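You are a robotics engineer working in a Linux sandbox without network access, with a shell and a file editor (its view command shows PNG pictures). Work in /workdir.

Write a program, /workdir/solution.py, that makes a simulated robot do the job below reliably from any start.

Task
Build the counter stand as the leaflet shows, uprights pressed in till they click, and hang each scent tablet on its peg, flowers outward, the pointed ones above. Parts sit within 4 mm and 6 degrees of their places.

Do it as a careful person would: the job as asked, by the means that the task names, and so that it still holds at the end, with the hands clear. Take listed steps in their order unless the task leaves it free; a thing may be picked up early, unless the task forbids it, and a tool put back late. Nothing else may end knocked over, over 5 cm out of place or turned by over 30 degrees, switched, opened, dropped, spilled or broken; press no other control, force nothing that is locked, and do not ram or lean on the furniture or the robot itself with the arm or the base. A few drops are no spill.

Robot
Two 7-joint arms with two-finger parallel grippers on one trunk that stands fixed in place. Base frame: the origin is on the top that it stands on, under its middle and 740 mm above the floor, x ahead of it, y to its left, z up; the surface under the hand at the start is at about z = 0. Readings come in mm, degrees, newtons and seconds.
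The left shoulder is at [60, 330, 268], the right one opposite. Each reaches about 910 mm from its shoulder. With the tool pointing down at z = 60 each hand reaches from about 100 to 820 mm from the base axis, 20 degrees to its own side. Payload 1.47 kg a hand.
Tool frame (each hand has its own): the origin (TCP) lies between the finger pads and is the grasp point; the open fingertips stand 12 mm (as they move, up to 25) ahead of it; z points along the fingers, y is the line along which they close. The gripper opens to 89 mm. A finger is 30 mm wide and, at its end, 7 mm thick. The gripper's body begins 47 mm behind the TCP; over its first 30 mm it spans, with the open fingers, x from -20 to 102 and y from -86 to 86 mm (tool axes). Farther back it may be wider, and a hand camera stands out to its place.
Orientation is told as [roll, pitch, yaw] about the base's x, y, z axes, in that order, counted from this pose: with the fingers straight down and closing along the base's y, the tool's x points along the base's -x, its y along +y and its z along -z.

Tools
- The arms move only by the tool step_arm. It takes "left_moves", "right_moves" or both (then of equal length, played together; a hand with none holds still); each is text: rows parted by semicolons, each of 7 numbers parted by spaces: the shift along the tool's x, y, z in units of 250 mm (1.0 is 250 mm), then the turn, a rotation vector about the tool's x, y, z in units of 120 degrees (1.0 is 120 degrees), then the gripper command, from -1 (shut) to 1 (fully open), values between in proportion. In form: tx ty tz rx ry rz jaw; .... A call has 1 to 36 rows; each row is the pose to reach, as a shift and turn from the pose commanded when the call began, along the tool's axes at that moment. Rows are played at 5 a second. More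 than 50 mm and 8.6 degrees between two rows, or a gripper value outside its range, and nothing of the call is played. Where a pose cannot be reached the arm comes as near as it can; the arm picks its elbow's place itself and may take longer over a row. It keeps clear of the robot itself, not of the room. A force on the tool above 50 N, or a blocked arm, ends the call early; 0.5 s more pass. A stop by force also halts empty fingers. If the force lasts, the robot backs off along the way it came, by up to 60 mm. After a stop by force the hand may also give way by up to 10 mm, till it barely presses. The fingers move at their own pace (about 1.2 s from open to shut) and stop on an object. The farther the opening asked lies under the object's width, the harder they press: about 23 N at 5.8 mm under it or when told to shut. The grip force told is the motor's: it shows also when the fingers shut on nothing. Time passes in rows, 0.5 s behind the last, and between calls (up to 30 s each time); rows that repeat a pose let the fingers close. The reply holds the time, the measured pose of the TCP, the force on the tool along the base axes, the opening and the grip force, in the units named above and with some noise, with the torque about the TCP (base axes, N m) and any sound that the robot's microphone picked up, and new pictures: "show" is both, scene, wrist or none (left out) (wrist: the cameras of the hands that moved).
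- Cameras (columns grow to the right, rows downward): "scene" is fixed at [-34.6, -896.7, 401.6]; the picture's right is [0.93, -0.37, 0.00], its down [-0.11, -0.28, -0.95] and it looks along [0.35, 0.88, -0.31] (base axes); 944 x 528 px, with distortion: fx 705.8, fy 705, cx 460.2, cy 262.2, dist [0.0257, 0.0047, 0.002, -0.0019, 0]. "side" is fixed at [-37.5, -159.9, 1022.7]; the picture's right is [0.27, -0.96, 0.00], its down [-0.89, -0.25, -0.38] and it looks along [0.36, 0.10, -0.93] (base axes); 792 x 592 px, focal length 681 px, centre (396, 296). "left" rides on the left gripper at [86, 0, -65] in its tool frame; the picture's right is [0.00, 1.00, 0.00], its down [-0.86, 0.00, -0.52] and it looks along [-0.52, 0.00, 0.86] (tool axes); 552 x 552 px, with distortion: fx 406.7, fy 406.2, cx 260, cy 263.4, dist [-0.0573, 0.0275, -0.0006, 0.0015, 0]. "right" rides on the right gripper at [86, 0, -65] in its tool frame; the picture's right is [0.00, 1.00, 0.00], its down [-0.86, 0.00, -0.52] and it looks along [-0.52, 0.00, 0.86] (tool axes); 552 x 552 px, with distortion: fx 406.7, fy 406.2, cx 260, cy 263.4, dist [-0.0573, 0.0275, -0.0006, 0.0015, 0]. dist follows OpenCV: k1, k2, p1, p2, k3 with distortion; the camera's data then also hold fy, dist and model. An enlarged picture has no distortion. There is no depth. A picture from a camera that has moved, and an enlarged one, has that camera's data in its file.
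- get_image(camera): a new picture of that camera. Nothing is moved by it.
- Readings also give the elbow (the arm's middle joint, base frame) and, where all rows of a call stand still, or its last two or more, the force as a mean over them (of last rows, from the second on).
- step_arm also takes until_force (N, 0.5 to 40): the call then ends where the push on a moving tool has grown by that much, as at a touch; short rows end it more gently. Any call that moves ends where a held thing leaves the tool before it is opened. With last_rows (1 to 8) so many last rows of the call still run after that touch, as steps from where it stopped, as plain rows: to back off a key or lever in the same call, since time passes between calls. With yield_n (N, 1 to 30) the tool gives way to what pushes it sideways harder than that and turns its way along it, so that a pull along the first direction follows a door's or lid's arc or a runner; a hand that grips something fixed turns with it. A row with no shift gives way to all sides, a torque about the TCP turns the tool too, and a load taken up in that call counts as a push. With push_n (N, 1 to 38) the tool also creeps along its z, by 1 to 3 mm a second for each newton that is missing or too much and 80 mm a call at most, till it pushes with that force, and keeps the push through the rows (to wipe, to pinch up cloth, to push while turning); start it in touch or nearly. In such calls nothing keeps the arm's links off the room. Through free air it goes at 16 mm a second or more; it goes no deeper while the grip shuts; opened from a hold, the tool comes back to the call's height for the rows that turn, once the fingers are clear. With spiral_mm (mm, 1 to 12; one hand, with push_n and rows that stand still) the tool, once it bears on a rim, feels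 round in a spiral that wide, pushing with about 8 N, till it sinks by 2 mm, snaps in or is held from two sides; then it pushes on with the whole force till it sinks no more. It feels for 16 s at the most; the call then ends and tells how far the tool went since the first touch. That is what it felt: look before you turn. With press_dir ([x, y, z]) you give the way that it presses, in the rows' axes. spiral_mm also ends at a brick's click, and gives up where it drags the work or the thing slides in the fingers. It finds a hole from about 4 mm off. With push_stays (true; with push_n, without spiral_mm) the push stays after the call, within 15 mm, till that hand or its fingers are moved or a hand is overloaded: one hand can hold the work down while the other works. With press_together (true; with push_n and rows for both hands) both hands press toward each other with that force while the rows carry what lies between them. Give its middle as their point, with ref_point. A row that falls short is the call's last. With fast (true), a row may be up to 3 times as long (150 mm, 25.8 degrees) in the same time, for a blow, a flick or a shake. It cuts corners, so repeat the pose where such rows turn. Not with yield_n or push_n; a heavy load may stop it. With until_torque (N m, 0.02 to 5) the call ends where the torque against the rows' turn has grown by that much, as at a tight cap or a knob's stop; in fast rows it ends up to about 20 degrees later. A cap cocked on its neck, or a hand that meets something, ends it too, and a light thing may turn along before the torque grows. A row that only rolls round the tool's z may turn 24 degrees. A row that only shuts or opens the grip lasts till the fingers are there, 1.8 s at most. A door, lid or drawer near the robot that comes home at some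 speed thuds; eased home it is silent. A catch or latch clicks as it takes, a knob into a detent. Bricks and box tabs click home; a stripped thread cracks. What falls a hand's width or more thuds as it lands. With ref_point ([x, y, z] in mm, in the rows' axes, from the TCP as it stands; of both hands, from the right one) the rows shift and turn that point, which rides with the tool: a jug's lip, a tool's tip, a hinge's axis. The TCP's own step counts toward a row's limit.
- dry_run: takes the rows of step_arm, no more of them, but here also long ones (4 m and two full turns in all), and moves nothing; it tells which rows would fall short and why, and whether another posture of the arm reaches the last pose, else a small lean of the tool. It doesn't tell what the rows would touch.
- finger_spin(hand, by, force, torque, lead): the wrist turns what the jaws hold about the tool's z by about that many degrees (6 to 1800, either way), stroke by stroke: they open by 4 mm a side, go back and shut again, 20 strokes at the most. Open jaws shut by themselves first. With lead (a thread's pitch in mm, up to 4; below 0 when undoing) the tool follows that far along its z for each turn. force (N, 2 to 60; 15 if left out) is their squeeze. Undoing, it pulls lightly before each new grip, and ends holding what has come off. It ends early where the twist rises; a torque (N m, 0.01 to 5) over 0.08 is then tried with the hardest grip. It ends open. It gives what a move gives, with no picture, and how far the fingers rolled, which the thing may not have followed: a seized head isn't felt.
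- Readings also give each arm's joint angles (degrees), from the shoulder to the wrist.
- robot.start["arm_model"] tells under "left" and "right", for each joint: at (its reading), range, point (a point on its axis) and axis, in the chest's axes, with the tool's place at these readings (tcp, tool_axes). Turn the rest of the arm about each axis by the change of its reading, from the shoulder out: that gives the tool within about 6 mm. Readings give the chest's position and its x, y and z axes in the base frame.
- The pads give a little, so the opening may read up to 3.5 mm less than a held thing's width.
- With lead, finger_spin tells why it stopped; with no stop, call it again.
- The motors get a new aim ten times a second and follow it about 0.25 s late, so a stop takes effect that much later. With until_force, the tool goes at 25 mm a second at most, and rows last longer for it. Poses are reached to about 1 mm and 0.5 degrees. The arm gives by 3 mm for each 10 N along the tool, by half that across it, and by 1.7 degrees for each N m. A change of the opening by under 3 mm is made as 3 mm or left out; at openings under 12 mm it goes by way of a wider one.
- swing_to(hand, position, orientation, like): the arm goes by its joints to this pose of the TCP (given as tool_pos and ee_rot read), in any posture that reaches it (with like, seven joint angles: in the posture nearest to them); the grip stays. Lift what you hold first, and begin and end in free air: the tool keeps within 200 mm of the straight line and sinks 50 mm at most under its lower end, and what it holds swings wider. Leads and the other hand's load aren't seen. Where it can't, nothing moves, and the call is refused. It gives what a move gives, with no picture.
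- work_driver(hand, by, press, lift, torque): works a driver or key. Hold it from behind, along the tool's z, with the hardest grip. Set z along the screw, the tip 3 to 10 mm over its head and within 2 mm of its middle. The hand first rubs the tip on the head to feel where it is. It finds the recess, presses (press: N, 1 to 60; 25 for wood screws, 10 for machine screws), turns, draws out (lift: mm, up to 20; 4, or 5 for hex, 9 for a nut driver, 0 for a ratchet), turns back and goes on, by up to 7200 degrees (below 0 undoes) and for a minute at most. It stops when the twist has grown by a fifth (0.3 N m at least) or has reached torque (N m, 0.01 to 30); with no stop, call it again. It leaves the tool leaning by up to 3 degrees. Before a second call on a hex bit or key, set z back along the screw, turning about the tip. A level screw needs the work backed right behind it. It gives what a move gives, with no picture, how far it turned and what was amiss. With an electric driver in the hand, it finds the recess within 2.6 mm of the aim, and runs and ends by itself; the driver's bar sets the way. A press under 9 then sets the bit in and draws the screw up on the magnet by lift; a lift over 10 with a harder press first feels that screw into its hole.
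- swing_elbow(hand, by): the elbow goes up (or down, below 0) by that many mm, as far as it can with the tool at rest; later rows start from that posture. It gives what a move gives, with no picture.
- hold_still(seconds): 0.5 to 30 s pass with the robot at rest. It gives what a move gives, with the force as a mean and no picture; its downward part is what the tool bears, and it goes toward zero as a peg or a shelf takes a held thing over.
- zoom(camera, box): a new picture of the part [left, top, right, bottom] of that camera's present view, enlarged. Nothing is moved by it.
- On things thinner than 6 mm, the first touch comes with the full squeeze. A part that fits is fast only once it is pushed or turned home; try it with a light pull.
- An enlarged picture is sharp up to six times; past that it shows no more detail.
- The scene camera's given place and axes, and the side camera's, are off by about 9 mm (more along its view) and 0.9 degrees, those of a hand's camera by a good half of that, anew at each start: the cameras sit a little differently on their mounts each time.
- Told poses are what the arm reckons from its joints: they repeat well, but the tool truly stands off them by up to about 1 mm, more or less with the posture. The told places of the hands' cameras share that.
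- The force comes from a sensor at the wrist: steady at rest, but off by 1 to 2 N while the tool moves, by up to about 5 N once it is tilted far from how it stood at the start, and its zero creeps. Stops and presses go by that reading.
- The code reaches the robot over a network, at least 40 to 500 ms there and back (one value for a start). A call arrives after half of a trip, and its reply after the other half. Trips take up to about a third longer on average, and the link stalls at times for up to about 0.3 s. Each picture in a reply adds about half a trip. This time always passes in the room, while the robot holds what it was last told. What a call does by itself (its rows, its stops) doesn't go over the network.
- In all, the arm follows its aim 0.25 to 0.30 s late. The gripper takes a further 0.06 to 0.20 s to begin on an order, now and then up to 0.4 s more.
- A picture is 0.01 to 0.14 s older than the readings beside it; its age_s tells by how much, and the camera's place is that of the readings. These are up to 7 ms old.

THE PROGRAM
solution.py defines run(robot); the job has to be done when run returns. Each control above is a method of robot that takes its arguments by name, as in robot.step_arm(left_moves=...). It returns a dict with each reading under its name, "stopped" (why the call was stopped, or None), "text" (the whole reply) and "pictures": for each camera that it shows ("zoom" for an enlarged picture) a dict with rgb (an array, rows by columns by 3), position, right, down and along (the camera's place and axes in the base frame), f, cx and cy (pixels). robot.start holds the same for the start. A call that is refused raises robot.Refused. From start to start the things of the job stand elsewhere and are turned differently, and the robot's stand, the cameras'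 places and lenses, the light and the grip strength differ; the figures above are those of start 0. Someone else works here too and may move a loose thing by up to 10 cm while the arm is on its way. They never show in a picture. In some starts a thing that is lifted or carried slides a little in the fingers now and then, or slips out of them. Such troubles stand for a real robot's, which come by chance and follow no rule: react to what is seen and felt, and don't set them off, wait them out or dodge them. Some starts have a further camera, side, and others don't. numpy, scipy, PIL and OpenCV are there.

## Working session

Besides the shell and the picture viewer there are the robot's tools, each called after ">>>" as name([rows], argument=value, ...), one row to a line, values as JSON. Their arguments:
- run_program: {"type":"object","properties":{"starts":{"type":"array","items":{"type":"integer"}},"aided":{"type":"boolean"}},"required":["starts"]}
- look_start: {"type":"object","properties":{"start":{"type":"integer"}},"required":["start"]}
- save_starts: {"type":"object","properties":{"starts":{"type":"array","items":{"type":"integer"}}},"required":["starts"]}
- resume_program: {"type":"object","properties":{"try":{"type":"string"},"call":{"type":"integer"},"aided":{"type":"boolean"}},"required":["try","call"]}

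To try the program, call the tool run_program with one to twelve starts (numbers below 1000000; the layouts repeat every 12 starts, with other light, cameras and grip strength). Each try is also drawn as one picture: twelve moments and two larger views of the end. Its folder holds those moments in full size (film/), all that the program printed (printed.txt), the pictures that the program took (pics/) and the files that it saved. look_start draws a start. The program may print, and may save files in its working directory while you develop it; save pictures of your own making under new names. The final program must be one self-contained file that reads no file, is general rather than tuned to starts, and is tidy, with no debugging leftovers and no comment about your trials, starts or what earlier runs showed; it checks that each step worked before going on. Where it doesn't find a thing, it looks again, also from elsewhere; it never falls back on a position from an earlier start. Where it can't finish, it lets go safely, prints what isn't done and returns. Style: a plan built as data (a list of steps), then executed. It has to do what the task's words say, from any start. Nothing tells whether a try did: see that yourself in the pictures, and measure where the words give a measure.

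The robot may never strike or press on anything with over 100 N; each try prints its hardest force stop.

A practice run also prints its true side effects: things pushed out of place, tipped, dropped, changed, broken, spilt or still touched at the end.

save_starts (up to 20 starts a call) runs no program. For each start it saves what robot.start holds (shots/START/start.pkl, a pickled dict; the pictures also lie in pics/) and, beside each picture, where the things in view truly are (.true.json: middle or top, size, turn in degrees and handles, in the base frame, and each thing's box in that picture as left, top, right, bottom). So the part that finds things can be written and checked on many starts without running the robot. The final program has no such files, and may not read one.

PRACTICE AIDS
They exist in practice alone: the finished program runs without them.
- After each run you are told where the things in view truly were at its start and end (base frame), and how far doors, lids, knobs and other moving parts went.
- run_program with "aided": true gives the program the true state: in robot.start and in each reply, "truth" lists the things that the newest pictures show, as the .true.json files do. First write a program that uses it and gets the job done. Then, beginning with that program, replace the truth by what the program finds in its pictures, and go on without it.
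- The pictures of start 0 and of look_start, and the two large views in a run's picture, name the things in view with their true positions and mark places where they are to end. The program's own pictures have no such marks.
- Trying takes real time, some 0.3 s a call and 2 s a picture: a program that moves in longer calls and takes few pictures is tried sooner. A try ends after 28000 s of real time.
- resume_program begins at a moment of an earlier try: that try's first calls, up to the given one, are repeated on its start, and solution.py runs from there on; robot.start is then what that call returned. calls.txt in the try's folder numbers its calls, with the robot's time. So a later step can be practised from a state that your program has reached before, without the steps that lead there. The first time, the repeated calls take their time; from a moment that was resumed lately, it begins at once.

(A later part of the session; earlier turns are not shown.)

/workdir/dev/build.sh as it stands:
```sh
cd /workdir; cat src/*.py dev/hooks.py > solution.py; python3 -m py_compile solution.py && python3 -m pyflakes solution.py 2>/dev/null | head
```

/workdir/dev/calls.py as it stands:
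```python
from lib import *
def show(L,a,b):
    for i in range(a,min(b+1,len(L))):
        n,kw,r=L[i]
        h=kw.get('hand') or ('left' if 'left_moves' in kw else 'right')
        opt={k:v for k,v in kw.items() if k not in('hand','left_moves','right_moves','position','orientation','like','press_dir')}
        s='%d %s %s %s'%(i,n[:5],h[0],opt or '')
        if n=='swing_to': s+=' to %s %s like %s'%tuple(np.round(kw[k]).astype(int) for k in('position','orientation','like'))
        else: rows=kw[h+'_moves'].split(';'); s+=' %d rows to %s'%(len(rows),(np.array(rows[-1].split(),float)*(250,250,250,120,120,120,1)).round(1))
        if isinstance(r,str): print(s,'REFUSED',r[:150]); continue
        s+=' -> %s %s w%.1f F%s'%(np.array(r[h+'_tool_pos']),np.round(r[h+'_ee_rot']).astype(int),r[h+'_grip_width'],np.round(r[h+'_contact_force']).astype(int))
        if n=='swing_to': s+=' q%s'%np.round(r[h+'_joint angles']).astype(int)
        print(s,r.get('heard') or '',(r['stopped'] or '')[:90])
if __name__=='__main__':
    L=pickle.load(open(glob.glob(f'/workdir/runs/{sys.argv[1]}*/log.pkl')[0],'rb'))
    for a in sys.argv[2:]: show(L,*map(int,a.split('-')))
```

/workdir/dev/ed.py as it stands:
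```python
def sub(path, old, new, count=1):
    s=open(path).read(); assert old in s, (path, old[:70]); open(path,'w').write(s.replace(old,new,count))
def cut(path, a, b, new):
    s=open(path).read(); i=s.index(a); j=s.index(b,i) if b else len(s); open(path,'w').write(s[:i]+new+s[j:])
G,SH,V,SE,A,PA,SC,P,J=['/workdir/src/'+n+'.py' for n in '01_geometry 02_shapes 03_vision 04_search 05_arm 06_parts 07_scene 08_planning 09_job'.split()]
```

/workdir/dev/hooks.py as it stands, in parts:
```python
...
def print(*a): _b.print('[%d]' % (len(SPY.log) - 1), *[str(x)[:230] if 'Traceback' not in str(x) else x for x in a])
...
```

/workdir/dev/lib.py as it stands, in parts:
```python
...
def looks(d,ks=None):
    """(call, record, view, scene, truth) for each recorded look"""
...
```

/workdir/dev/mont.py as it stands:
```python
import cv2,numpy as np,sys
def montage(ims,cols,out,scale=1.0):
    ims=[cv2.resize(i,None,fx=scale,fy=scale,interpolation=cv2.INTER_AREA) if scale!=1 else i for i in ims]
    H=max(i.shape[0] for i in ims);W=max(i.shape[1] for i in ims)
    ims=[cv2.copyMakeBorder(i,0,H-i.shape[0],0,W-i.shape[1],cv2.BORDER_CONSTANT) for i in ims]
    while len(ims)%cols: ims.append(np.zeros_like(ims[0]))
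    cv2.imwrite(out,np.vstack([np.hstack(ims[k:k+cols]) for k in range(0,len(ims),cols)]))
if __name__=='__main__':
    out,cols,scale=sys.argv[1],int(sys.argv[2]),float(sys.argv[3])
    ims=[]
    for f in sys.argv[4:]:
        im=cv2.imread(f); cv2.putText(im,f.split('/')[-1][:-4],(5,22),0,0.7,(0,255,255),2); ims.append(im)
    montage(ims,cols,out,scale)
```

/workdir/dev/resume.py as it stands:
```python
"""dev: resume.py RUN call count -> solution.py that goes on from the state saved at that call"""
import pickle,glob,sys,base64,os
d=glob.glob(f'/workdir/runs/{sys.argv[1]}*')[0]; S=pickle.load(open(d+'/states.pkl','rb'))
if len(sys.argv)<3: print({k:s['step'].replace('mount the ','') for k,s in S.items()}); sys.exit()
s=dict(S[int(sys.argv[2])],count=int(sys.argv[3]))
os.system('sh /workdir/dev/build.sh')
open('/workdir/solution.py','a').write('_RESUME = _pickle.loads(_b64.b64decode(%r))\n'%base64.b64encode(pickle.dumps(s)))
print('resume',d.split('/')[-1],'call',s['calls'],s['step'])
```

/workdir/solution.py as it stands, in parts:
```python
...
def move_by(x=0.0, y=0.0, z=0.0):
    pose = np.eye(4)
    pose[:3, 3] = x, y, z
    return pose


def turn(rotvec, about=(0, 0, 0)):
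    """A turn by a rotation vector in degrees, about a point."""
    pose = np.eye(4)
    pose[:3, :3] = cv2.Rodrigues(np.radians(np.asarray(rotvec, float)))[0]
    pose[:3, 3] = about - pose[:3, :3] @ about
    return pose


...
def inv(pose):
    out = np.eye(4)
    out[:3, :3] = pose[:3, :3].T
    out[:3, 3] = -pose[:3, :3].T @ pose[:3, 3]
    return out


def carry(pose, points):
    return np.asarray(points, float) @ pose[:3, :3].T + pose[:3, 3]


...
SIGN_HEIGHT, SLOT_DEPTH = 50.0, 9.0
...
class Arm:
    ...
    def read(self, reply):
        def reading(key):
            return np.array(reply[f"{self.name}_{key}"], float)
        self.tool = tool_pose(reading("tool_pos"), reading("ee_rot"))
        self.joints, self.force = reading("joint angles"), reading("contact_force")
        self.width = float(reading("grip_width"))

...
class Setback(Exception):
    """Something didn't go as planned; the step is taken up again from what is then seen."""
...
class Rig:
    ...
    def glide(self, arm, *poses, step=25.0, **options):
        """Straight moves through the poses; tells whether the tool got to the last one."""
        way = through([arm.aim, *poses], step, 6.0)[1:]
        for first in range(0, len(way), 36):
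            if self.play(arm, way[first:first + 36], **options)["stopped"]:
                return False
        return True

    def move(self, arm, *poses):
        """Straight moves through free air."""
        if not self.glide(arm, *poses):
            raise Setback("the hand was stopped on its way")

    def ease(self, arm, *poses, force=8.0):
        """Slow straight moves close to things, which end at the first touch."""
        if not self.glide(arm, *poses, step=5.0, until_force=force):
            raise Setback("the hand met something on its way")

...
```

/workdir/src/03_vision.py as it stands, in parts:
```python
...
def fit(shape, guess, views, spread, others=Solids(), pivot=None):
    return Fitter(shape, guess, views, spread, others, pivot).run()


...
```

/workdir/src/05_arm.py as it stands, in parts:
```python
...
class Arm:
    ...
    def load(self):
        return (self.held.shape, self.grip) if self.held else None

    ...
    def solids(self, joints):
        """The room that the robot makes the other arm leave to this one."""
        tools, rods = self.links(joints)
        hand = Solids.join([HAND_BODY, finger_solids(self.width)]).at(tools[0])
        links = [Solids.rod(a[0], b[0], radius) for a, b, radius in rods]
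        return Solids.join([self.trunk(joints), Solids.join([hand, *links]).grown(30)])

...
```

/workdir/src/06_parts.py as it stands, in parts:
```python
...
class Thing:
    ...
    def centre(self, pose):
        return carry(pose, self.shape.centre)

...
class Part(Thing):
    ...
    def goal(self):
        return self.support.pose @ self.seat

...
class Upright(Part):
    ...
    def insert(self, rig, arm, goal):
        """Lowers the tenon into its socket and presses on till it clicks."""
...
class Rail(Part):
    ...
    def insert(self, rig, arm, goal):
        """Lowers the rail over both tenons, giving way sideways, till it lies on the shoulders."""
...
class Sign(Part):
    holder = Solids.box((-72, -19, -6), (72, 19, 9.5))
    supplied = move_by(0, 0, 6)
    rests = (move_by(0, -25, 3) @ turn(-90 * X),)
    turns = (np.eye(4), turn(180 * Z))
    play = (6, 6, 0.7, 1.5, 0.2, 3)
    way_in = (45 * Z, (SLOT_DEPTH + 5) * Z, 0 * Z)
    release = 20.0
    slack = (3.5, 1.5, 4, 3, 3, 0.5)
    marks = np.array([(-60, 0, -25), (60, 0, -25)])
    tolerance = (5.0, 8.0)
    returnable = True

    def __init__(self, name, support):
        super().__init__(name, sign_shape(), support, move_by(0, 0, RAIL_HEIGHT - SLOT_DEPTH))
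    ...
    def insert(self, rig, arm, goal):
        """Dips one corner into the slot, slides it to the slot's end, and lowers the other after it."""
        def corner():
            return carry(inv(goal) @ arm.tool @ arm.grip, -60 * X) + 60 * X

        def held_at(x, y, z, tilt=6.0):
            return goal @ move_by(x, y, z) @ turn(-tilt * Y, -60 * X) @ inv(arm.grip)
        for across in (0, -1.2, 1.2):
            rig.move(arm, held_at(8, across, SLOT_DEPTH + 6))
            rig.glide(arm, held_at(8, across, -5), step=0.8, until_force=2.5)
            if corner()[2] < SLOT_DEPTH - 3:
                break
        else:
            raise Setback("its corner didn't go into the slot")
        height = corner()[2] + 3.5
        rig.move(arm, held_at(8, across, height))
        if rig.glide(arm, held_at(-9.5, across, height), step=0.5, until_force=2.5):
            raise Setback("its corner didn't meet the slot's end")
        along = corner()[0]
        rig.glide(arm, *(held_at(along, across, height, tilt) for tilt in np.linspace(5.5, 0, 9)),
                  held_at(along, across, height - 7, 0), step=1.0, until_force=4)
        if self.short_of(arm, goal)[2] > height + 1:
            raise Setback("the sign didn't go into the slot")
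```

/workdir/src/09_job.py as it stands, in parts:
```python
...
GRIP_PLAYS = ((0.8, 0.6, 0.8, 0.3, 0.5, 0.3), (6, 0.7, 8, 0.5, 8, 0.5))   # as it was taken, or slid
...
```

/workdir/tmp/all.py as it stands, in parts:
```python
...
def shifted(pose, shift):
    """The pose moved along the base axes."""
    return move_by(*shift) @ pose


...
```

```bash
cd /workdir; export OMP_NUM_THREADS=1; python dev/calls.py 025_start153 364-424 | cut -c1-140 | grep -v "^... swing"; python - <<'E'
import pickle
for d,a,b in (('025_start153',364,425),('024_start151',438,470)):
  L=pickle.load(open(f'runs/{d}/log.pkl','rb'))
  for k in range(a,b):
    if isinstance(L[k][2],dict) and L[k][2].get('pictures'):
        for t in L[k][2].get('truth',[]):
            if 'sign' in t['name']: print(d,k,t['centre'],t['yaw'],t['tilt'],t['foot_top_z'],[L[k][2][h+'_tool_pos'] for h in L[k][2]['pictures']])
E
python dev/t40.py 025_start153:372 025_start153:376 025_start153:379 025_start153:397 024_start151:444 024_start151:447
```

```text
364 step_ l {'show': 'wrist'} 1 rows to [ 0.   0.   0.   0.   0.   0.  -0.3] -> [290.2 238.1 201.4] [ 1  0 76] w30.0 F[0 0 0]  
365 step_ l  5 rows to [  2.1  -1.  110.1  -0.    0.1   0.1  -0.3] -> [289.  235.8  91.2] [ 1  0 76] w30.0 F[0 0 0]  
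366 step_ l {'show': 'wrist'} 1 rows to [ 0.   0.   0.   0.   0.   0.  -0.3] -> [289.2 235.9  91.4] [ 1  0 76] w30.0 F[0 0 0]  
367 step_ l {'until_force': 8} 9 rows to [-1.2 -0.7 39.1 -0.1  0.   0.5 -0.3] -> [290.4 236.9  52.1] [ 1  0 76] w30.0 F[0 0 0]  
368 step_ l  2 rows to [ 0.  0.  0.  0.  0.  0. -1.] -> [290.4 236.9  52.1] [ 1  0 76] w5.9 F[0 0 0]  
369 step_ l {'until_force': 25} 7 rows to [  0.    0.4 -35.    0.    0.    0.   -1. ] -> [290.  237.2  87. ] [ 1  0 76] w5.9 F[ 0  0 -1]  
370 step_ l  5 rows to [   0.     1.2 -110.     0.     0.     0.    -1. ] -> [290.3 236.7 198.1] [ 0  0 76] w5.9 F[0 0 0]  
372 step_ l {'show': 'wrist'} 1 rows to [ 0.  0.  0.  0.  0.  0. -1.] -> [424.  -18.  399.9] [ 0  0 87] w5.9 F[0 0 0]  
373 step_ l  6 rows to [ 0.  0.  0.  0.  0.  0. -1.] -> [424.  -18.  399.9] [ 0  0 87] w5.9 F[0 0 0]  
374 step_ l  1 rows to [ 0.  0.  0.  0.  0.  0. -1.] -> [424.  -18.  399.9] [ 0  0 87] w5.9 F[0 0 0]  
376 step_ l {'show': 'wrist'} 1 rows to [ 0.  0.  0.  0.  0.  0. -1.] -> [423.9 -15.4 406.5] [ 0  3 87] w5.9 F[ 0  0 -1]  
377 step_ l  5 rows to [ -7.3  -1.5 102.9  -0.    1.2  -0.   -1. ] -> [425.4 -13.2 303.5] [ 0  4 87] w5.9 F[ 0  0 -1]  
378 step_ l {'until_force': 8.0} 7 rows to [-2.4 -0.1 30.9  0.   0.   0.  -1. ] -> [425.8 -13.5 272.4] [ 0  4 87] w5.9 F[ 0 -1  0]  
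379 step_ l {'show': 'wrist'} 1 rows to [ 0.  0.  0.  0.  0.  0. -1.] -> [425.8 -13.5 272.3] [ 0  4 87] w5.9 F[ 0 -1  0]  
380 step_ l {'until_force': 8.0} 1 rows to [ 0.1 -0.3 -0.1  0.1 -0.  -0.1 -1. ] -> [425.8 -13.5 272.4] [ 0  4 87] w5.9 F[0 0 0]  
381 step_ l  2 rows to [ 2.   0.  -6.4  0.   6.   0.  -1. ] -> [425.7 -14.7 279.9] [ 0 10 87] w5.9 F[0 0 0]  
382 step_ l {'until_force': 2.5} 25 rows to [-3.6 -0.  19.7  0.   0.   0.  -1. ] -> [426.  -14.8 275.8] [ 0 10 87] w5.9 F[0 0 0]  stopped in
383 step_ l  1 rows to [ 0.6  1.2 -3.1  0.   0.   0.  -1. ] -> [424.2 -15.  278.9] [ 0 10 87] w5.9 F[ 0  0 -1]  
384 step_ l {'until_force': 2.5} 25 rows to [-3.6 -0.  19.7  0.   0.   0.  -1. ] -> [424.7 -15.3 275.9] [ 0 10 87] w5.9 F[0 0 1]  stopped in
385 step_ l  1 rows to [ 0.6 -2.4 -3.2  0.   0.   0.  -1. ] -> [426.3 -15.6 278.7] [ 0 10 88] w5.9 F[-1 -1  0]  
386 step_ l {'until_force': 2.5} 25 rows to [-3.6 -0.  19.7  0.   0.   0.  -1. ] -> [426.5 -15.2 276. ] [ 0 10 88] w5.9 F[0 0 0]  stopped in
387 step_ l  6 rows to [ 0.  0.  0.  0.  0.  0. -1.] -> [426.4 -15.2 276. ] [ 0 10 88] w5.9 F[-1  0  0]  
388 step_ l  13 rows to [  23.6    3.3 -128.6   -0.1   -7.3    0.    -1. ] -> [423.5 -15.4 406.5] [ 0  3 88] w5.9 F[ 0  0 -1]  
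389 step_ l  6 rows to [ 0.  0.  0.  0.  0.  0. -1.] -> [423.4 -15.4 406.6] [ 0  3 88] w5.9 F[ 0  0 -1]  
391 step_ l {'show': 'wrist'} 1 rows to [ 0.  0.  0.  0.  0.  0. -1.] -> [344.9  88.2 278.3] [  0  -7 -71] w5.9 F[0 0 0]  
393 step_ l {'show': 'wrist'} 1 rows to [ 0.  0.  0.  0.  0.  0. -1.] -> [217.3  13.7 247. ] [  0 -20 -10] w5.9 F[0 0 0]  
395 step_ l {'show': 'wrist'} 1 rows to [ 0.  0.  0.  0.  0.  0. -1.] -> [354.3 -90.5 367.3] [ 0  5 70] w5.9 F[ 0  0 -1]  
397 step_ l {'show': 'wrist'} 1 rows to [ 0.  0.  0.  0.  0.  0. -1.] -> [424.4 -20.6 412.9] [  0   4 -93] w5.9 F[ 0  0 -1]  
398 step_ l  5 rows to [ -8.3  -0.4 106.3  -0.1   0.1  -0.1  -1. ] -> [424.5 -21.7 307.4] [  0   4 -93] w5.9 F[0 0 0]  
399 step_ l {'until_force': 8.0} 7 rows to [-2.5 -0.  30.9  0.   0.   0.  -1. ] -> [424.4 -21.4 275.4] [  0   4 -93] w5.9 F[0 0 0]  
400 step_ l {'show': 'wrist'} 1 rows to [ 0.  0.  0.  0.  0.  0. -1.] -> [424.4 -21.4 275.6] [  0   4 -93] w5.9 F[ 0  0 -1]  
401 step_ l {'until_force': 8.0} 1 rows to [ 0.4 -0.1  0.9 -0.1  0.2 -0.1 -1. ] -> [424.7 -20.7 274.3] [  0   5 -92] w5.9 F[0 0 0]  
402 step_ l  1 rows to [-0.6  0.  -7.4 -0.  -6.  -0.  -1. ] -> [424.5 -21.8 282. ] [  0  -1 -92] w5.9 F[ 0  0 -1]  
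403 step_ l {'until_force': 2.5} 25 rows to [ 0.5 -0.  20.   0.   0.   0.  -1. ] -> [424.8 -21.7 273.9] [  0  -1 -92] w5.9 F[0 0 0]  stopped
404 step_ l  1 rows to [-0.2 -1.2 -8.   0.   0.   0.  -1. ] -> [423.2 -22.1 282.2] [  0  -1 -92] w5.9 F[0 0 0]  
405 step_ l {'until_force': 2.5} 25 rows to [ 0.5 -0.  20.   0.   0.   0.  -1. ] -> [424.  -22.2 274.1] [  0  -1 -92] w5.9 F[0 0 0]  stopped
406 step_ l  1 rows to [-0.2  2.4 -8.   0.   0.   0.  -1. ] -> [425.4 -21.8 281.8] [  0  -1 -92] w5.9 F[ 0  0 -1]  
407 step_ l {'until_force': 2.5} 25 rows to [ 0.5 -0.  20.   0.   0.   0.  -1. ] -> [426.1 -21.8 280.7] [  0  -1 -92] w5.9 F[0 0 0]  stopped
408 step_ l  6 rows to [ 0.  0.  0.  0.  0.  0. -1.] -> [425.5 -22.6 280.6] [  0  -1 -92] w5.9 F[ 0  0 -1]  
409 step_ l  13 rows to [  -2.    -0.6 -132.2    0.1    5.8   -0.    -1. ] -> [423.6 -20.5 412. ] [  0   5 -92] w5.9 F[ 0  0 -1]  
411 step_ l {'show': 'wrist'} 1 rows to [ 0.  0.  0.  0.  0.  0. -1.] -> [425.7 -13.5 415.8] [ 0  5 88] w5.9 F[ 0  0 -1]  
412 step_ l  5 rows to [ -7.    0.6 105.4  -0.3  -0.9   0.4  -1. ] -> [425.2 -14.5 310.4] [ 0  4 87] w5.9 F[0 0 0]  
413 step_ l {'until_force': 8.0} 7 rows to [-2.1 -0.1 30.9  0.   0.   0.  -1. ] -> [424.7 -14.5 279.1] [ 0  4 87] w5.9 F[0 0 0]  
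414 step_ l {'show': 'wrist'} 1 rows to [ 0.  0.  0.  0.  0.  0. -1.] -> [424.8 -14.5 279.4] [ 0  4 87] w5.9 F[0 0 0]  
415 step_ l {'until_force': 8.0} 1 rows to [ 0.5 -0.   0.8  0.  -0.1 -0.  -1. ] -> [424.3 -15.3 278.2] [ 0  4 87] w5.9 F[ 0  0 -1]  
416 step_ l  1 rows to [ 1.2  0.  -6.5  0.   6.   0.  -1. ] -> [423.9 -15.7 284.9] [ 0 10 87] w5.9 F[ 0  0 -1]  
417 step_ l {'until_force': 2.5} 26 rows to [-3.4 -0.1 19.7  0.   0.   0.  -1. ] -> [425.1 -16.  275.2] [ 0  9 87] w5.9 F[0 0 0]  stopped in
418 step_ l  1 rows to [ 0.7  0.  -3.8  0.   0.   0.  -1. ] -> [424.7 -15.8 279.1] [ 0  9 87] w5.9 F[ 0  0 -1]  
419 step_ l {'until_force': 2.5} 35 rows to [-17.2   0.1  -3.    0.    0.    0.   -1. ] -> [425.   -6.9 279. ] [ 0 10 87] w5.9 F[ 0 -2 -1]  
420 step_ l {'until_force': 4} 24 rows to [ 4.7 -0.1 13.6 -0.  -6.  -0.  -1. ] -> [425.3 -14.  270. ] [ 0  4 87] w5.9 F[ 0 -1  0]  stopped i
421 step_ l  2 rows to [ 0.   0.   0.   0.   0.   0.  -0.4] -> [424.4 -13.4 270.2] [ 0  4 87] w25.9 F[0 0 0]  
422 step_ l  10 rows to [   8.7   -0.  -135.1    0.     0.    -0.    -0.4] -> [425.3 -13.8 405.4] [ 0  4 87] w25.9 F[ 0  0 -1]  
423 step_ l {'show': 'wrist'} 1 rows to [ 0.   0.   0.   0.   0.   0.  -0.4] -> [425.4 -13.7 405.3] [ 0  4 87] w25.9 F[ 0  0 -1]  
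424 step_ l  2 rows to [0. 0. 0. 0. 0. 0. 1.] -> [425.4 -13.7 405.3] [ 0  4 87] w88.8 F[0 0 0]  
025_start153 364 [290.0, 236.0, 31.0] -104.0 0 [6.0, 56.0] [[290.2, 238.1, 201.4]]
025_start153 366 [290.0, 236.0, 31.0] -104.0 0 [6.0, 56.0] [[289.2, 235.9, 91.4]]
025_start153 372 [424.0, -19.0, 366.0] -93.0 1 [339.0, 392.0] [[424.0, -18.0, 399.9]]
025_start153 376 [424.0, -18.0, 369.0] -93.0 2 [342.0, 396.0] [[423.9, -15.4, 406.5]]
025_start153 379 [425.0, -17.0, 228.0] -93.0 2 [201.0, 256.0] [[425.8, -13.5, 272.3]]
025_start153 391 [347.0, 83.0, 235.0] 109.0 9 [201.0, 269.0] [[344.9, 88.2, 278.3]]
025_start153 393 [232.0, 11.0, 206.0] 170.0 22 [160.0, 251.0] [[217.3, 13.7, 247.0]]
025_start153 395 [353.0, -94.0, 323.0] -110.0 3 [295.0, 352.0] [[354.3, -90.5, 367.3]]
025_start153 397 [424.0, -18.0, 369.0] 87.0 2 [341.0, 396.0] [[424.4, -20.6, 412.9]]
025_start153 400 [424.0, -18.0, 232.0] 87.0 2 [204.0, 259.0] [[424.4, -21.4, 275.6]]
025_start153 411 [425.0, -17.0, 372.0] -92.0 3 [344.0, 399.0] [[425.7, -13.5, 415.8]]
025_start153 414 [425.0, -17.0, 235.0] -93.0 2 [208.0, 262.0] [[424.8, -14.5, 279.4]]
025_start153 423 [425.0, -18.0, 224.0] -92.0 0 [199.0, 249.0] [[425.4, -13.7, 405.3]]
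024_start151 438 [269.0, 267.0, 31.0] -96.0 0 [6.0, 56.0] [[265.9, 268.4, 90.9]]
024_start151 444 [413.0, -14.0, 374.0] -86.0 0 [349.0, 399.0] [[412.2, -13.8, 399.9]]
024_start151 447 [413.0, -15.0, 233.0] -86.0 0 [208.0, 259.0] [[412.7, -14.0, 259.7]]
024_start151 458 [413.0, -15.0, 374.0] -86.0 0 [349.0, 399.0] [[412.4, -14.1, 400.2]]
024_start151 461 [412.0, -15.0, 238.0] -87.0 1 [212.0, 264.0] [[412.1, -14.6, 264.0]]
372 grip score 0.49 tint 0.65 share 0.60 [0.03 0.38 0.  ] [-0.01 -0.    0.05]
372 grip score 0.62 tint 0.65 share 0.61 [-0.03 -0.11  7.02] [ 0.16 -3.08 -0.12]
372 slotted rail score 0.86 tint 0.75 share 0.27 [ 0.81  0.5  -0.03] [0.02 0.   0.01]
372 base score 1.00 tint 0.54 share 0.35 [ 1.33 -0.13  0.01] [0.   0.   0.06]
376 grip score 0.62 tint 0.71 share 0.61 [0.18 0.51 0.04] [-0.03  0.06  0.12]
376 grip score 0.92 tint 0.77 share 0.58 [-1.09  0.06  6.31] [-0.04 -1.37  0.04]
376 base score 1.00 tint 0.70 share 0.36 [1.1  0.15 0.03] [0.01 0.   0.07]
376 slotted rail score 0.91 tint 0.67 share 0.27 [0.67 0.25 0.16] [ 0.02  0.   -0.08]
379 grip score 0.76 tint 0.70 share 0.58 [0.18 0.26 0.02] [-0.05  0.07  0.02]
379 grip score 0.71 tint 0.54 share 0.61 [ 7.76 -0.05  4.86] [-0.02  2.5   0.13]
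379 slotted rail score 0.92 tint 0.52 share 0.25 [1.26 0.43 0.21] [-0.01  0.01 -0.02]
379 base score 1.00 tint 0.90 share 0.06 [ 0.86 -0.04 -0.07] [ 0.   -0.    0.05]
397 grip score 0.54 tint 0.59 share 0.58 [-0.01 -0.38  0.02] [ 0.04 -0.01 -0.09]
397 grip score 0.66 tint 0.49 share 0.58 [ 0.09 -0.03  2.9 ] [ 0.   -0.16  0.01]
397 base score 0.98 tint 0.84 share 0.54 [0.09 0.07 0.01] [-0.01 -0.   -0.03]
397 slotted rail score 0.85 tint 0.79 share 0.26 [-0.23 -0.97  0.27] [0.01 0.   0.04]
444 grip score 0.88 tint 0.89 share 0.54 [ 0.38 -0.5   0.21] [-0.08 -0.04 -0.09]
444 grip score 0.90 tint 0.91 share 0.54 [-1.17 -0.28  5.04] [ 0.19 -0.11 -0.03]
444 base score 0.99 tint 0.84 share 0.23 [-0.12 -0.53  0.08] [0.   0.   0.22]
444 slotted rail score 0.86 tint 0.90 share 0.44 [-0.66 -1.02  0.1 ] [-0.   -0.    0.14]
447 grip score 0.81 tint 0.76 share 0.54 [0.43 0.12 0.04] [-0.2   0.1  -0.04]
447 grip score 0.87 tint 0.80 share 0.55 [-0.66  0.28  3.53] [ 0.03  0.21 -0.  ]
447 base score 1.00 tint 0.89 share 0.06 [ 0.09  0.01 -0.01] [0.01 0.   0.13]
447 slotted rail score 0.82 tint 0.91 share 0.22 [-0.13 -1.57  0.17] [ 0.04 -0.01  0.09]
```

View /workdir/tmp/a.png

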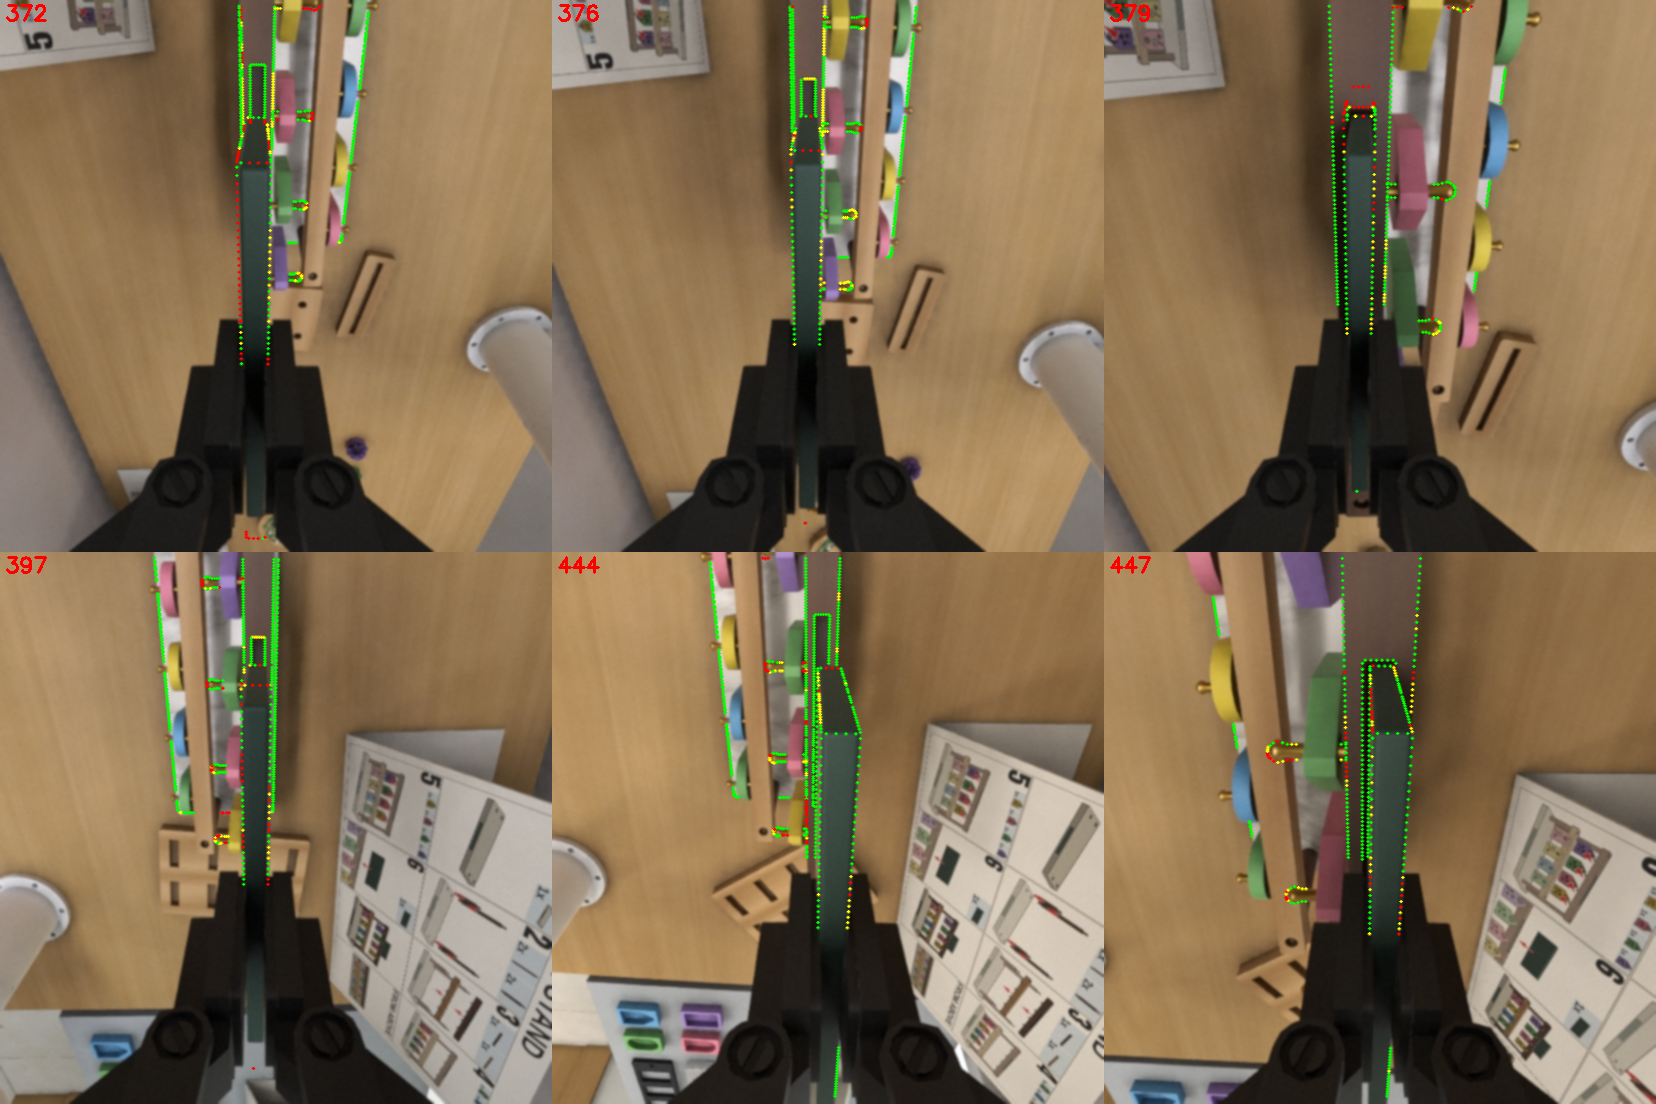

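```bash
cd /workdir; export OMP_NUM_THREADS=1; python - <<'E'
import sys; sys.path.insert(0,'dev')
from ed import *
sub(PA,'way_in = (45 * Z, (SLOT_DEPTH + 5) * Z, 0 * Z)','way_in = (45 * Z, (SLOT_DEPTH + 18) * Z, 0 * Z)')
cut(PA,'''        """Dips one corner into the slot''','''        if rig.glide(arm, held_at(-9.5''','''        """Dips one corner into the slot, slides it to the slot's end, and lowers the other after it.

        The camera sees the sign edge-on, so the corner first feels for the rail's top beside the slot.
        """
        def corner():
            return carry(inv(goal) @ arm.tool @ arm.grip, -60 * X) + 60 * X

        def held_at(x, y, z, tilt=6.0):
            return goal @ move_by(x, y, z) @ turn(-tilt * Y, -60 * X) @ inv(arm.grip)

        def dip(x, y, start):
            rig.ease(arm, held_at(*corner()[:2], start), held_at(x, y, start))
            rig.glide(arm, held_at(x, y, -8), step=1.0, until_force=2.5)
            return corner()[2]
        top = dip(-14, 0, self.way_in[1][2])
        for across in (0, -1.2, 1.2):
            if dip(8, across, top + 5) < top - 4:
                break
        else:
            raise Setback("its corner didn't go into the slot")
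        height = corner()[2] + 3.5
        rig.move(arm, held_at(8, across, height))
''')
E
sed -n '/^class Sign/,$p' src/06_parts.py | tail -38; sh dev/build.sh; python -c "import ast;ast.parse(open('solution.py').read())"; python dev/resume.py 025_start153 | tail -1 | cut -c1-900
```

```text
    tolerance = (5.0, 8.0)
    returnable = True

    def __init__(self, name, support):
        super().__init__(name, sign_shape(), support, move_by(0, 0, RAIL_HEIGHT - SLOT_DEPTH))
        self.grasps = [grasp for tilt in (0, 15, -15, 30, -30, 45, -45) for grasp in grasps_at(
            (0.8 * tilt, 0, 46), Y, slanted(-Z, Y, tilt), 6, 30, abs(tilt) / 5)[:1]]

    def insert(self, rig, arm, goal):
        """Dips one corner into the slot, slides it to the slot's end, and lowers the other after it.

        The camera sees the sign edge-on, so the corner first feels for the rail's top beside the slot.
        """
        def corner():
            return carry(inv(goal) @ arm.tool @ arm.grip, -60 * X) + 60 * X

        def held_at(x, y, z, tilt=6.0):
            return goal @ move_by(x, y, z) @ turn(-tilt * Y, -60 * X) @ inv(arm.grip)

        def dip(x, y, start):
            rig.ease(arm, held_at(*corner()[:2], start), held_at(x, y, start))
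            rig.glide(arm, held_at(x, y, -8), step=1.0, until_force=2.5)
            return corner()[2]
        top = dip(-14, 0, self.way_in[1][2])
        for across in (0, -1.2, 1.2):
            if dip(8, across, top + 5) < top - 4:
                break
        else:
            raise Setback("its corner didn't go into the slot")
        height = corner()[2] + 3.5
        rig.move(arm, held_at(8, across, height))
        if rig.glide(arm, held_at(-9.5, across, height), step=0.5, until_force=2.5):
            raise Setback("its corner didn't meet the slot's end")
        along = corner()[0]
        rig.glide(arm, *(held_at(along, across, height, tilt) for tilt in np.linspace(5.5, 0, 9)),
                  held_at(along, across, height - 7, 0), step=1.0, until_force=4)
        if self.short_of(arm, goal)[2] > height + 1:
            raise Setback("the sign didn't go into the slot")
{0: 'lift the hands', 2: 'calibrate the left camera', 21: 'calibrate the right camera', 43: 'find the parts', 47: 'left tall upright', 73: 'right tall upright', 95: 'left short upright', 115: 'right short upright', 137: 'plain rail', 156: 'slotted rail', 176: 'pink arched tablet', 198: 'yellow arched tablet', 219: 'blue arched tablet', 242: 'green arched tablet', 263: 'check the lower row', 268: 'purple pointed tablet', 290: 'green pointed tablet', 312: 'pink pointed tablet', 333: 'yellow pointed tablet', 356: 'check the upper row', 361: 'header sign', 372: 'header sign', 386: 'header sign', 388: 'header sign', 407: 'header sign', 423: 'look the stand over', 428: 'take the hands away'}
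```

```bash
cd /workdir; export OMP_NUM_THREADS=1; python dev/resume.py 025_start153 361 3
```

```text
resume 025_start153 call 361 mount the header sign
```

>>> resume_program(try="025_start153", call=361, aided=true)

```text
start 153: the program ran to its end; ended at 954 s after 79 calls; force stops 0; side effects: none; picture: runs/027_start153/film.png
truly, at the start (base frame, mm): marble stand base middle [383.0, -17.0, 12.0], turned -93.0 degrees; plain peg rail middle [150.0, -20.0, 11.0], turned 117.0 degrees; arched scent tablet middle [399.0, -313.0, 37.0], turned -97.0 degrees; arched scent tablet middle [301.0, -232.0, 37.0], turned -97.0 degrees; arched scent tablet middle [460.0, -252.0, 37.0], turned -97.0 degrees; arched scent tablet middle [345.0, -306.0, 37.0], turned -97.0 degrees; slotted peg rail middle [608.0, 169.0, 11.0], turned 79.0 degrees; pointed scent tablet middle [293.0, -299.0, 37.0], turned -97.0 degrees; pointed scent tablet middle [451.0, -320.0, 37.0], turned -97.0 degrees; pointed scent tablet middle [354.0, -239.0, 37.0], turned -97.0 degrees; pointed scent tablet middle [408.0, -246.0, 37.0], turned -97.0 degrees; header sign middle [290.0, 236.0, 31.0], turned -104.0 degrees; short upright middle [382.0, 290.0, 65.0], turned -96.0 degrees; short upright middle [377.0, 234.0, 65.0], turned -96.0 degrees; tall upright middle [432.0, 285.0, 107.0], turned -96.0 degrees; tall upright middle [426.0, 229.0, 107.0], turned -96.0 degrees
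truly, at the end (base frame, mm): marble stand base middle [383.0, -17.0, 12.0], turned -93.0 degrees; plain peg rail middle [358.0, -16.0, 113.0], turned -93.0 degrees; arched scent tablet middle [358.0, 77.0, 89.0], turned -92.0 degrees; arched scent tablet middle [355.0, 15.0, 89.0], turned -92.0 degrees; arched scent tablet middle [352.0, -46.0, 89.0], turned -92.0 degrees; arched scent tablet middle [350.0, -108.0, 89.0], turned -93.0 degrees; slotted peg rail middle [412.0, -17.0, 197.0], turned -93.0 degrees; pointed scent tablet middle [412.0, 76.0, 173.0], turned -92.0 degrees; pointed scent tablet middle [408.0, 14.0, 173.0], turned -92.0 degrees; pointed scent tablet middle [407.0, -48.0, 173.0], turned -92.0 degrees; pointed scent tablet middle [404.0, -110.0, 173.0], turned -93.0 degrees; header sign middle [424.0, -17.0, 224.0], turned -93.0 degrees; short upright middle [365.0, -154.0, 65.0], turned -147.0 degrees; short upright middle [377.0, 122.0, 65.0], turned 47.0 degrees; tall upright middle [431.0, 119.0, 107.0], turned -134.0 degrees; tall upright middle [419.0, -156.0, 107.0], turned -92.0 degrees
[11] mount the header sign: it can't be made out in the fingers
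[15] mount the header sign: it can't be made out in the fingers
[17] mount the header sign: the stand may have been moved
[19]    swing off [ 38.4 -25.2  -0.  134.4   4.   64.8 146.9] [   0.6   23.3    2.5  -37.6   -2.3   22.7 -114.1]
[19] mount the header sign: a swing was stopped: stopped (left hand): the held thing left the tool; the commanded pose is now the measured one
[20] the header sign has slipped from the fingers
[79] The stand is built and the tablets are hung.
[79] robot time 954.1 cpu 28
```

```bash
cd /workdir; export OMP_NUM_THREADS=1; python dev/calls.py 027_start153 56-70 | cut -c1-150 | grep -v "^... swing"; python - <<'E'
import pickle
for d,a,b in (('027_start153',0,30),):
  L=pickle.load(open(f'runs/{d}/log.pkl','rb'))
  for k in range(a,b):
    if isinstance(L[k][2],dict) and L[k][2].get('pictures'):
        for t in L[k][2].get('truth',[]):
            if 'sign' in t['name']: print(d,k,t['centre'],t['yaw'],t['tilt'],t['foot_top_z'],[L[k][2][h+'_tool_pos'] for h in L[k][2]['pictures']])
E
python dev/t40.py 027_start153:11 027_start153:15 027_start153:59
```

```text
56 step_ l {'show': 'wrist'} 1 rows to [ 0.  0.  0.  0.  0.  0. -1.] -> [423.6 -42.2 315.7] [  0  30 -92] w5.9 F[0 0 0]  
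57 step_ l  2 rows to [-13.4   0.   21.8  -0.1   0.    0.1  -1. ] -> [423.8 -43.8 290.5] [  0  30 -92] w5.9 F[ 0  0 -1]  
58 step_ l {'until_force': 8.0} 4 rows to [-9.   0.  15.6  0.   0.   0.  -1. ] -> [423.7 -43.8 272.2] [  0  30 -92] w5.9 F[ 0 -1  0]  
59 step_ l {'show': 'wrist'} 1 rows to [ 0.  0.  0.  0.  0.  0. -1.] -> [423.6 -43.8 271.9] [  0  30 -92] w5.9 F[0 0 0]  
60 step_ l {'until_force': 8.0} 1 rows to [ 0.9 -0.4  0.3  0.1  0.  -0.1 -1. ] -> [423.4 -42.1 271.9] [  0  30 -92] w5.9 F[ 0  0 -1]  
61 step_ l {'until_force': 8.0} 6 rows to [21.   0.   2.2  0.  -6.   0.  -1. ] -> [424.4 -23.4 281.2] [  0  24 -92] w5.9 F[ 0 -1 -1]  
62 step_ l {'until_force': 2.5} 35 rows to [-14.2   0.   32.    0.    0.    0.   -1. ] -> [425.1 -23.2 269. ] [  0  24 -93] w5.9 F[0 0 1]  stopped in 
63 step_ l {'until_force': 8.0} 7 rows to [-18.1  -0.  -13.4   0.    0.    0.   -1. ] -> [423.3 -45.4 273.1] [  0  24 -93] w5.9 F[0 0 0]  
64 step_ l {'until_force': 2.5} 29 rows to [-11.5   0.   26.    0.    0.    0.   -1. ] -> [423.6 -45.5 260.1] [  0  24 -93] w5.9 F[0 0 0]  stopped in 
65 step_ l  1 rows to [ 1.4 -0.  -3.1  0.   0.   0.  -1. ] -> [423.5 -45.4 262.9] [  0  24 -93] w5.9 F[ 0  0 -1]  
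66 step_ l {'until_force': 2.5} 35 rows to [16.   0.   7.1  0.   0.   0.  -1. ] -> [423.5 -39.4 263.5] [  0  24 -93] w5.9 F[ 0 -2 -1]  stopped in row 
67 step_ l {'until_force': 4} 24 rows to [-11.1  -0.   12.1  -0.    6.   -0.   -1. ] -> [423.7 -45.2 251.2] [  0  30 -92] w5.9 F[ 0 -1  0]  stopped in
68 step_ l  2 rows to [ 0.   0.   0.   0.   0.   0.  -0.4] -> [423.1 -44.6 251.3] [  0  30 -92] w25.9 F[0 0 0]  
69 step_ l  6 rows to [ 12.5   0.1 -77.    0.    0.    0.   -0.4] -> [422.5 -72.7 323.5] [  0  30 -92] w25.9 F[ 0  0 -1]  
70 step_ l {'show': 'wrist'} 1 rows to [ 0.   0.   0.   0.   0.   0.  -0.4] -> [422.6 -72.6 323.9] [  0  30 -92] w25.9 F[ 0  0 -1]  
027_start153 0 [290.0, 236.0, 31.0] -104.0 0 [6.0, 56.0] [[245.0, -100.1, 380.0]]
027_start153 3 [290.0, 236.0, 31.0] -104.0 0 [6.0, 56.0] [[290.0, 237.3, 201.5]]
027_start153 5 [290.0, 236.0, 31.0] -104.0 0 [6.0, 56.0] [[289.6, 236.9, 91.1]]
027_start153 11 [423.0, -19.0, 358.0] -93.0 0 [333.0, 383.0] [[423.9, -17.8, 399.4]]
027_start153 15 [424.0, -19.0, 358.0] -93.0 0 [333.0, 383.0] [[423.9, -17.8, 399.3]]
027_start153 23 [67.0, 77.0, 25.0] -5.0 0 [0.0, 50.0] [[368.6, 93.8, 278.5]]
027_start153 26 [67.0, 77.0, 25.0] -5.0 0 [0.0, 50.0] [[103.4, 102.1, 380.2]]
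027_start153 29 [67.0, 77.0, 25.0] -5.0 0 [0.0, 50.0] [[339.8, -47.7, 296.0]]
11 grip score 0.41 tint 0.67 share 0.60 [-0.13  0.16 -0.02] [-0.03 -0.01  0.05]
11 grip score 0.53 tint 0.66 share 0.59 [ 1.89 -0.27  6.04] [-0.06 -4.05 -0.01]
11 slotted rail score 0.84 tint 0.62 share 0.27 [0.84 0.26 0.11] [0.02 0.01 0.02]
11 base score 1.00 tint 0.58 share 0.36 [ 1.66 -0.17 -0.01] [ 0.01  0.   -0.03]
15 grip score 0.41 tint 0.63 share 0.60 [-0.15  0.15 -0.05] [-0.03 -0.    0.04]
15 grip score 0.52 tint 0.67 share 0.58 [ 2.   -0.24  6.34] [-0.1  -2.73  0.06]
15 base score 1.00 tint 0.57 share 0.36 [ 1.65 -0.17 -0.01] [ 0.01  0.   -0.03]
15 slotted rail score 0.84 tint 0.70 share 0.27 [0.85 0.25 0.09] [ 0.02  0.   -0.02]
59 grip score 0.86 tint 0.94 share 0.58 [0.01 0.87 0.04] [-0.06 -0.01  0.14]
59 grip score 0.93 tint 0.93 share 0.61 [-1.49  0.33  7.7 ] [-0.05 -3.04  0.09]
59 slotted rail score 0.83 tint 0.79 share 0.32 [-0.4  -0.08 -0.03] [ 0.01 -0.02 -0.05]
59 base score 0.96 tint 0.75 share 0.14 [-0.44 -0.91 -0.06] [-0.02 -0.   -0.12]
```

View /workdir/tmp/a.png

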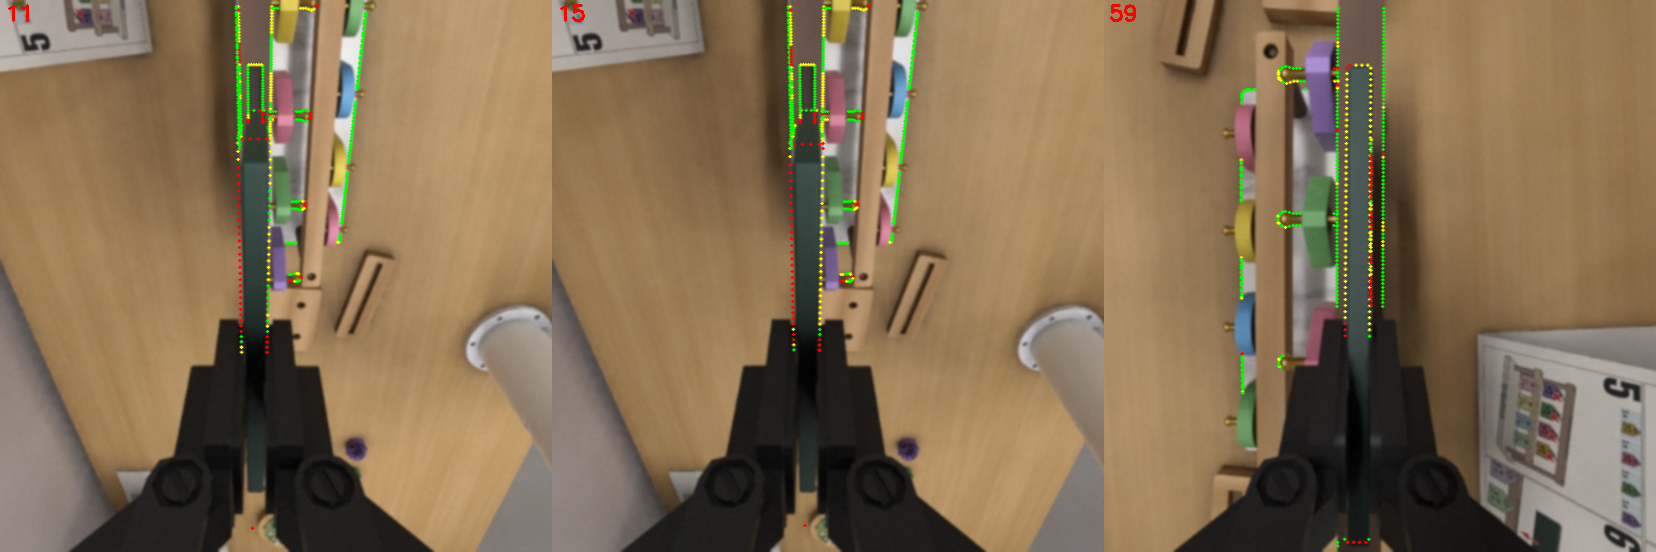

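```bash
cd /workdir; export OMP_NUM_THREADS=1; cat > dev/t92.py <<'E'
from lib import *
for d in sys.argv[1:]:
  for k,r,v,S,truth in looks(d):
    if r['caller']!='seat' or not r['held'] or 'sign' not in r['held']: continue
    p=S.by[r['held']]; c=[t['centre'] for t in truth if 'sign' in t['name']]
    if not c: continue
    out=''
    for slid,sp in ((0,GRIP_PLAYS[0]),(0,GRIP_PLAYS[1]),(15,GRIP_PLAYS[1])):
        f=fit(p.shape,shifted(v.tool@r['grip'],-slid*Z),[v],sp,S.solids(holders=False),v.tool)
        e=(p.centre(f.pose)-c[0])@p.goal[:3,:3]; out+=' | %.2f x%5.1f z%5.1f'%(f.score,e[0],e[2])
    print(d[-3:],k,out)
E
python dev/t92.py 027_start153 025_start153 024_start151 024_start144 024_start148 025_start157 025_start152 024_start147 023_start136 023_start137
```

```text
153 11  | 0.41 x -1.4 z 20.4 | 0.53 x  2.4 z 14.3 | 0.91 x -1.4 z -0.1
153 15  | 0.41 x -1.3 z 20.4 | 0.52 x  2.0 z 13.9 | 0.90 x -1.3 z -0.3
153 56  | 0.91 x  3.1 z  5.8 | 0.93 x  1.6 z  2.8 | 0.98 x -3.4 z-10.0
153 59  | 0.86 x  3.6 z  6.0 | 0.93 x -0.2 z -1.5 | 0.98 x -3.2 z-10.5
153 372  | 0.49 x -1.0 z 12.9 | 0.62 x  0.3 z  5.8 | 0.88 x -3.5 z -2.2
153 376  | 0.62 x  0.4 z  9.5 | 0.92 x  0.1 z  3.2 | 0.95 x -0.7 z -2.4
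153 379  | 0.76 x  0.1 z 10.1 | 0.71 x  6.9 z  5.8 | 0.83 x -2.9 z -4.5
153 397  | 0.54 x -1.0 z  9.6 | 0.66 x -1.4 z  6.8 | 0.71 x  0.0 z -1.4
153 400  | 0.87 x -0.5 z  6.4 | 0.86 x -7.0 z  3.5 | 0.72 x -8.1 z -4.7
153 411  | 0.67 x  0.5 z  6.7 | 0.85 x  0.0 z  2.9 | 0.90 x -0.4 z -2.2
153 414  | 0.77 x  0.4 z  3.4 | 0.86 x  2.8 z  3.2 | 0.76 x  8.1 z-11.4
151 444  | 0.88 x -0.7 z  4.7 | 0.90 x  0.8 z -0.1 | 0.93 x  2.0 z -7.9
151 447  | 0.81 x -1.8 z  5.4 | 0.87 x -0.7 z  2.0 | 0.89 x  0.8 z -0.7
151 458  | 0.85 x -1.5 z  5.1 | 0.96 x -0.9 z  0.9 | 0.95 x -0.7 z -0.2
151 461  | 0.91 x -1.3 z  0.7 | 0.92 x -1.2 z  1.0 | 0.88 x -2.0 z  2.7
144 473  | 0.76 x  1.0 z -0.2 | 0.93 x  1.1 z -4.3 | 0.77 x  2.3 z -9.7
144 476  | 0.90 x  1.5 z -3.3 | 0.86 x  1.5 z  0.7 | 0.90 x  2.2 z -1.7
148 414  | 0.63 x  0.2 z -0.5 | 0.82 x  3.7 z -0.0 | 0.83 x  4.8 z-14.1
148 417  | 0.74 x  3.7 z  0.6 | 0.80 x -0.7 z -3.8 | 0.82 x -0.7 z-10.8
157 414  | 0.83 x  2.6 z  0.0 | 0.90 x  2.7 z  1.6 | 0.90 x  3.4 z -2.6
157 417  | 0.89 x  2.7 z  0.4 | 0.96 x  0.7 z  1.7 | 0.92 x -1.0 z  0.4
152 413  | 0.80 x -0.4 z -0.7 | 0.87 x  0.3 z -3.6 | 0.89 x -2.5 z -5.5
152 416  | 0.91 x -1.2 z -0.4 | 0.93 x  0.8 z -1.7 | 0.87 x  0.4 z -4.7
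147 363  | 0.91 x -1.2 z -0.4 | 0.91 x -1.6 z -0.9 | 0.94 x -2.7 z -8.7
147 366  | 0.95 x -2.1 z -0.9 | 0.95 x -1.8 z -1.6 | 0.93 x -2.3 z -3.4
136 405  | 0.87 x  1.2 z -0.9 | 0.92 x  2.6 z -0.8 | 0.85 x  3.8 z-11.5
136 408  | 0.96 x  1.5 z -0.3 | 0.80 x -0.9 z -5.0 | 0.89 x  1.6 z -9.9
137 503  | 0.97 x -1.8 z -1.0 | 0.96 x -1.8 z -1.5 | 0.94 x -2.5 z -3.7
137 506  | 0.97 x -1.3 z -1.1 | 0.93 x -1.7 z -2.5 | 0.94 x -2.3 z -4.5
```

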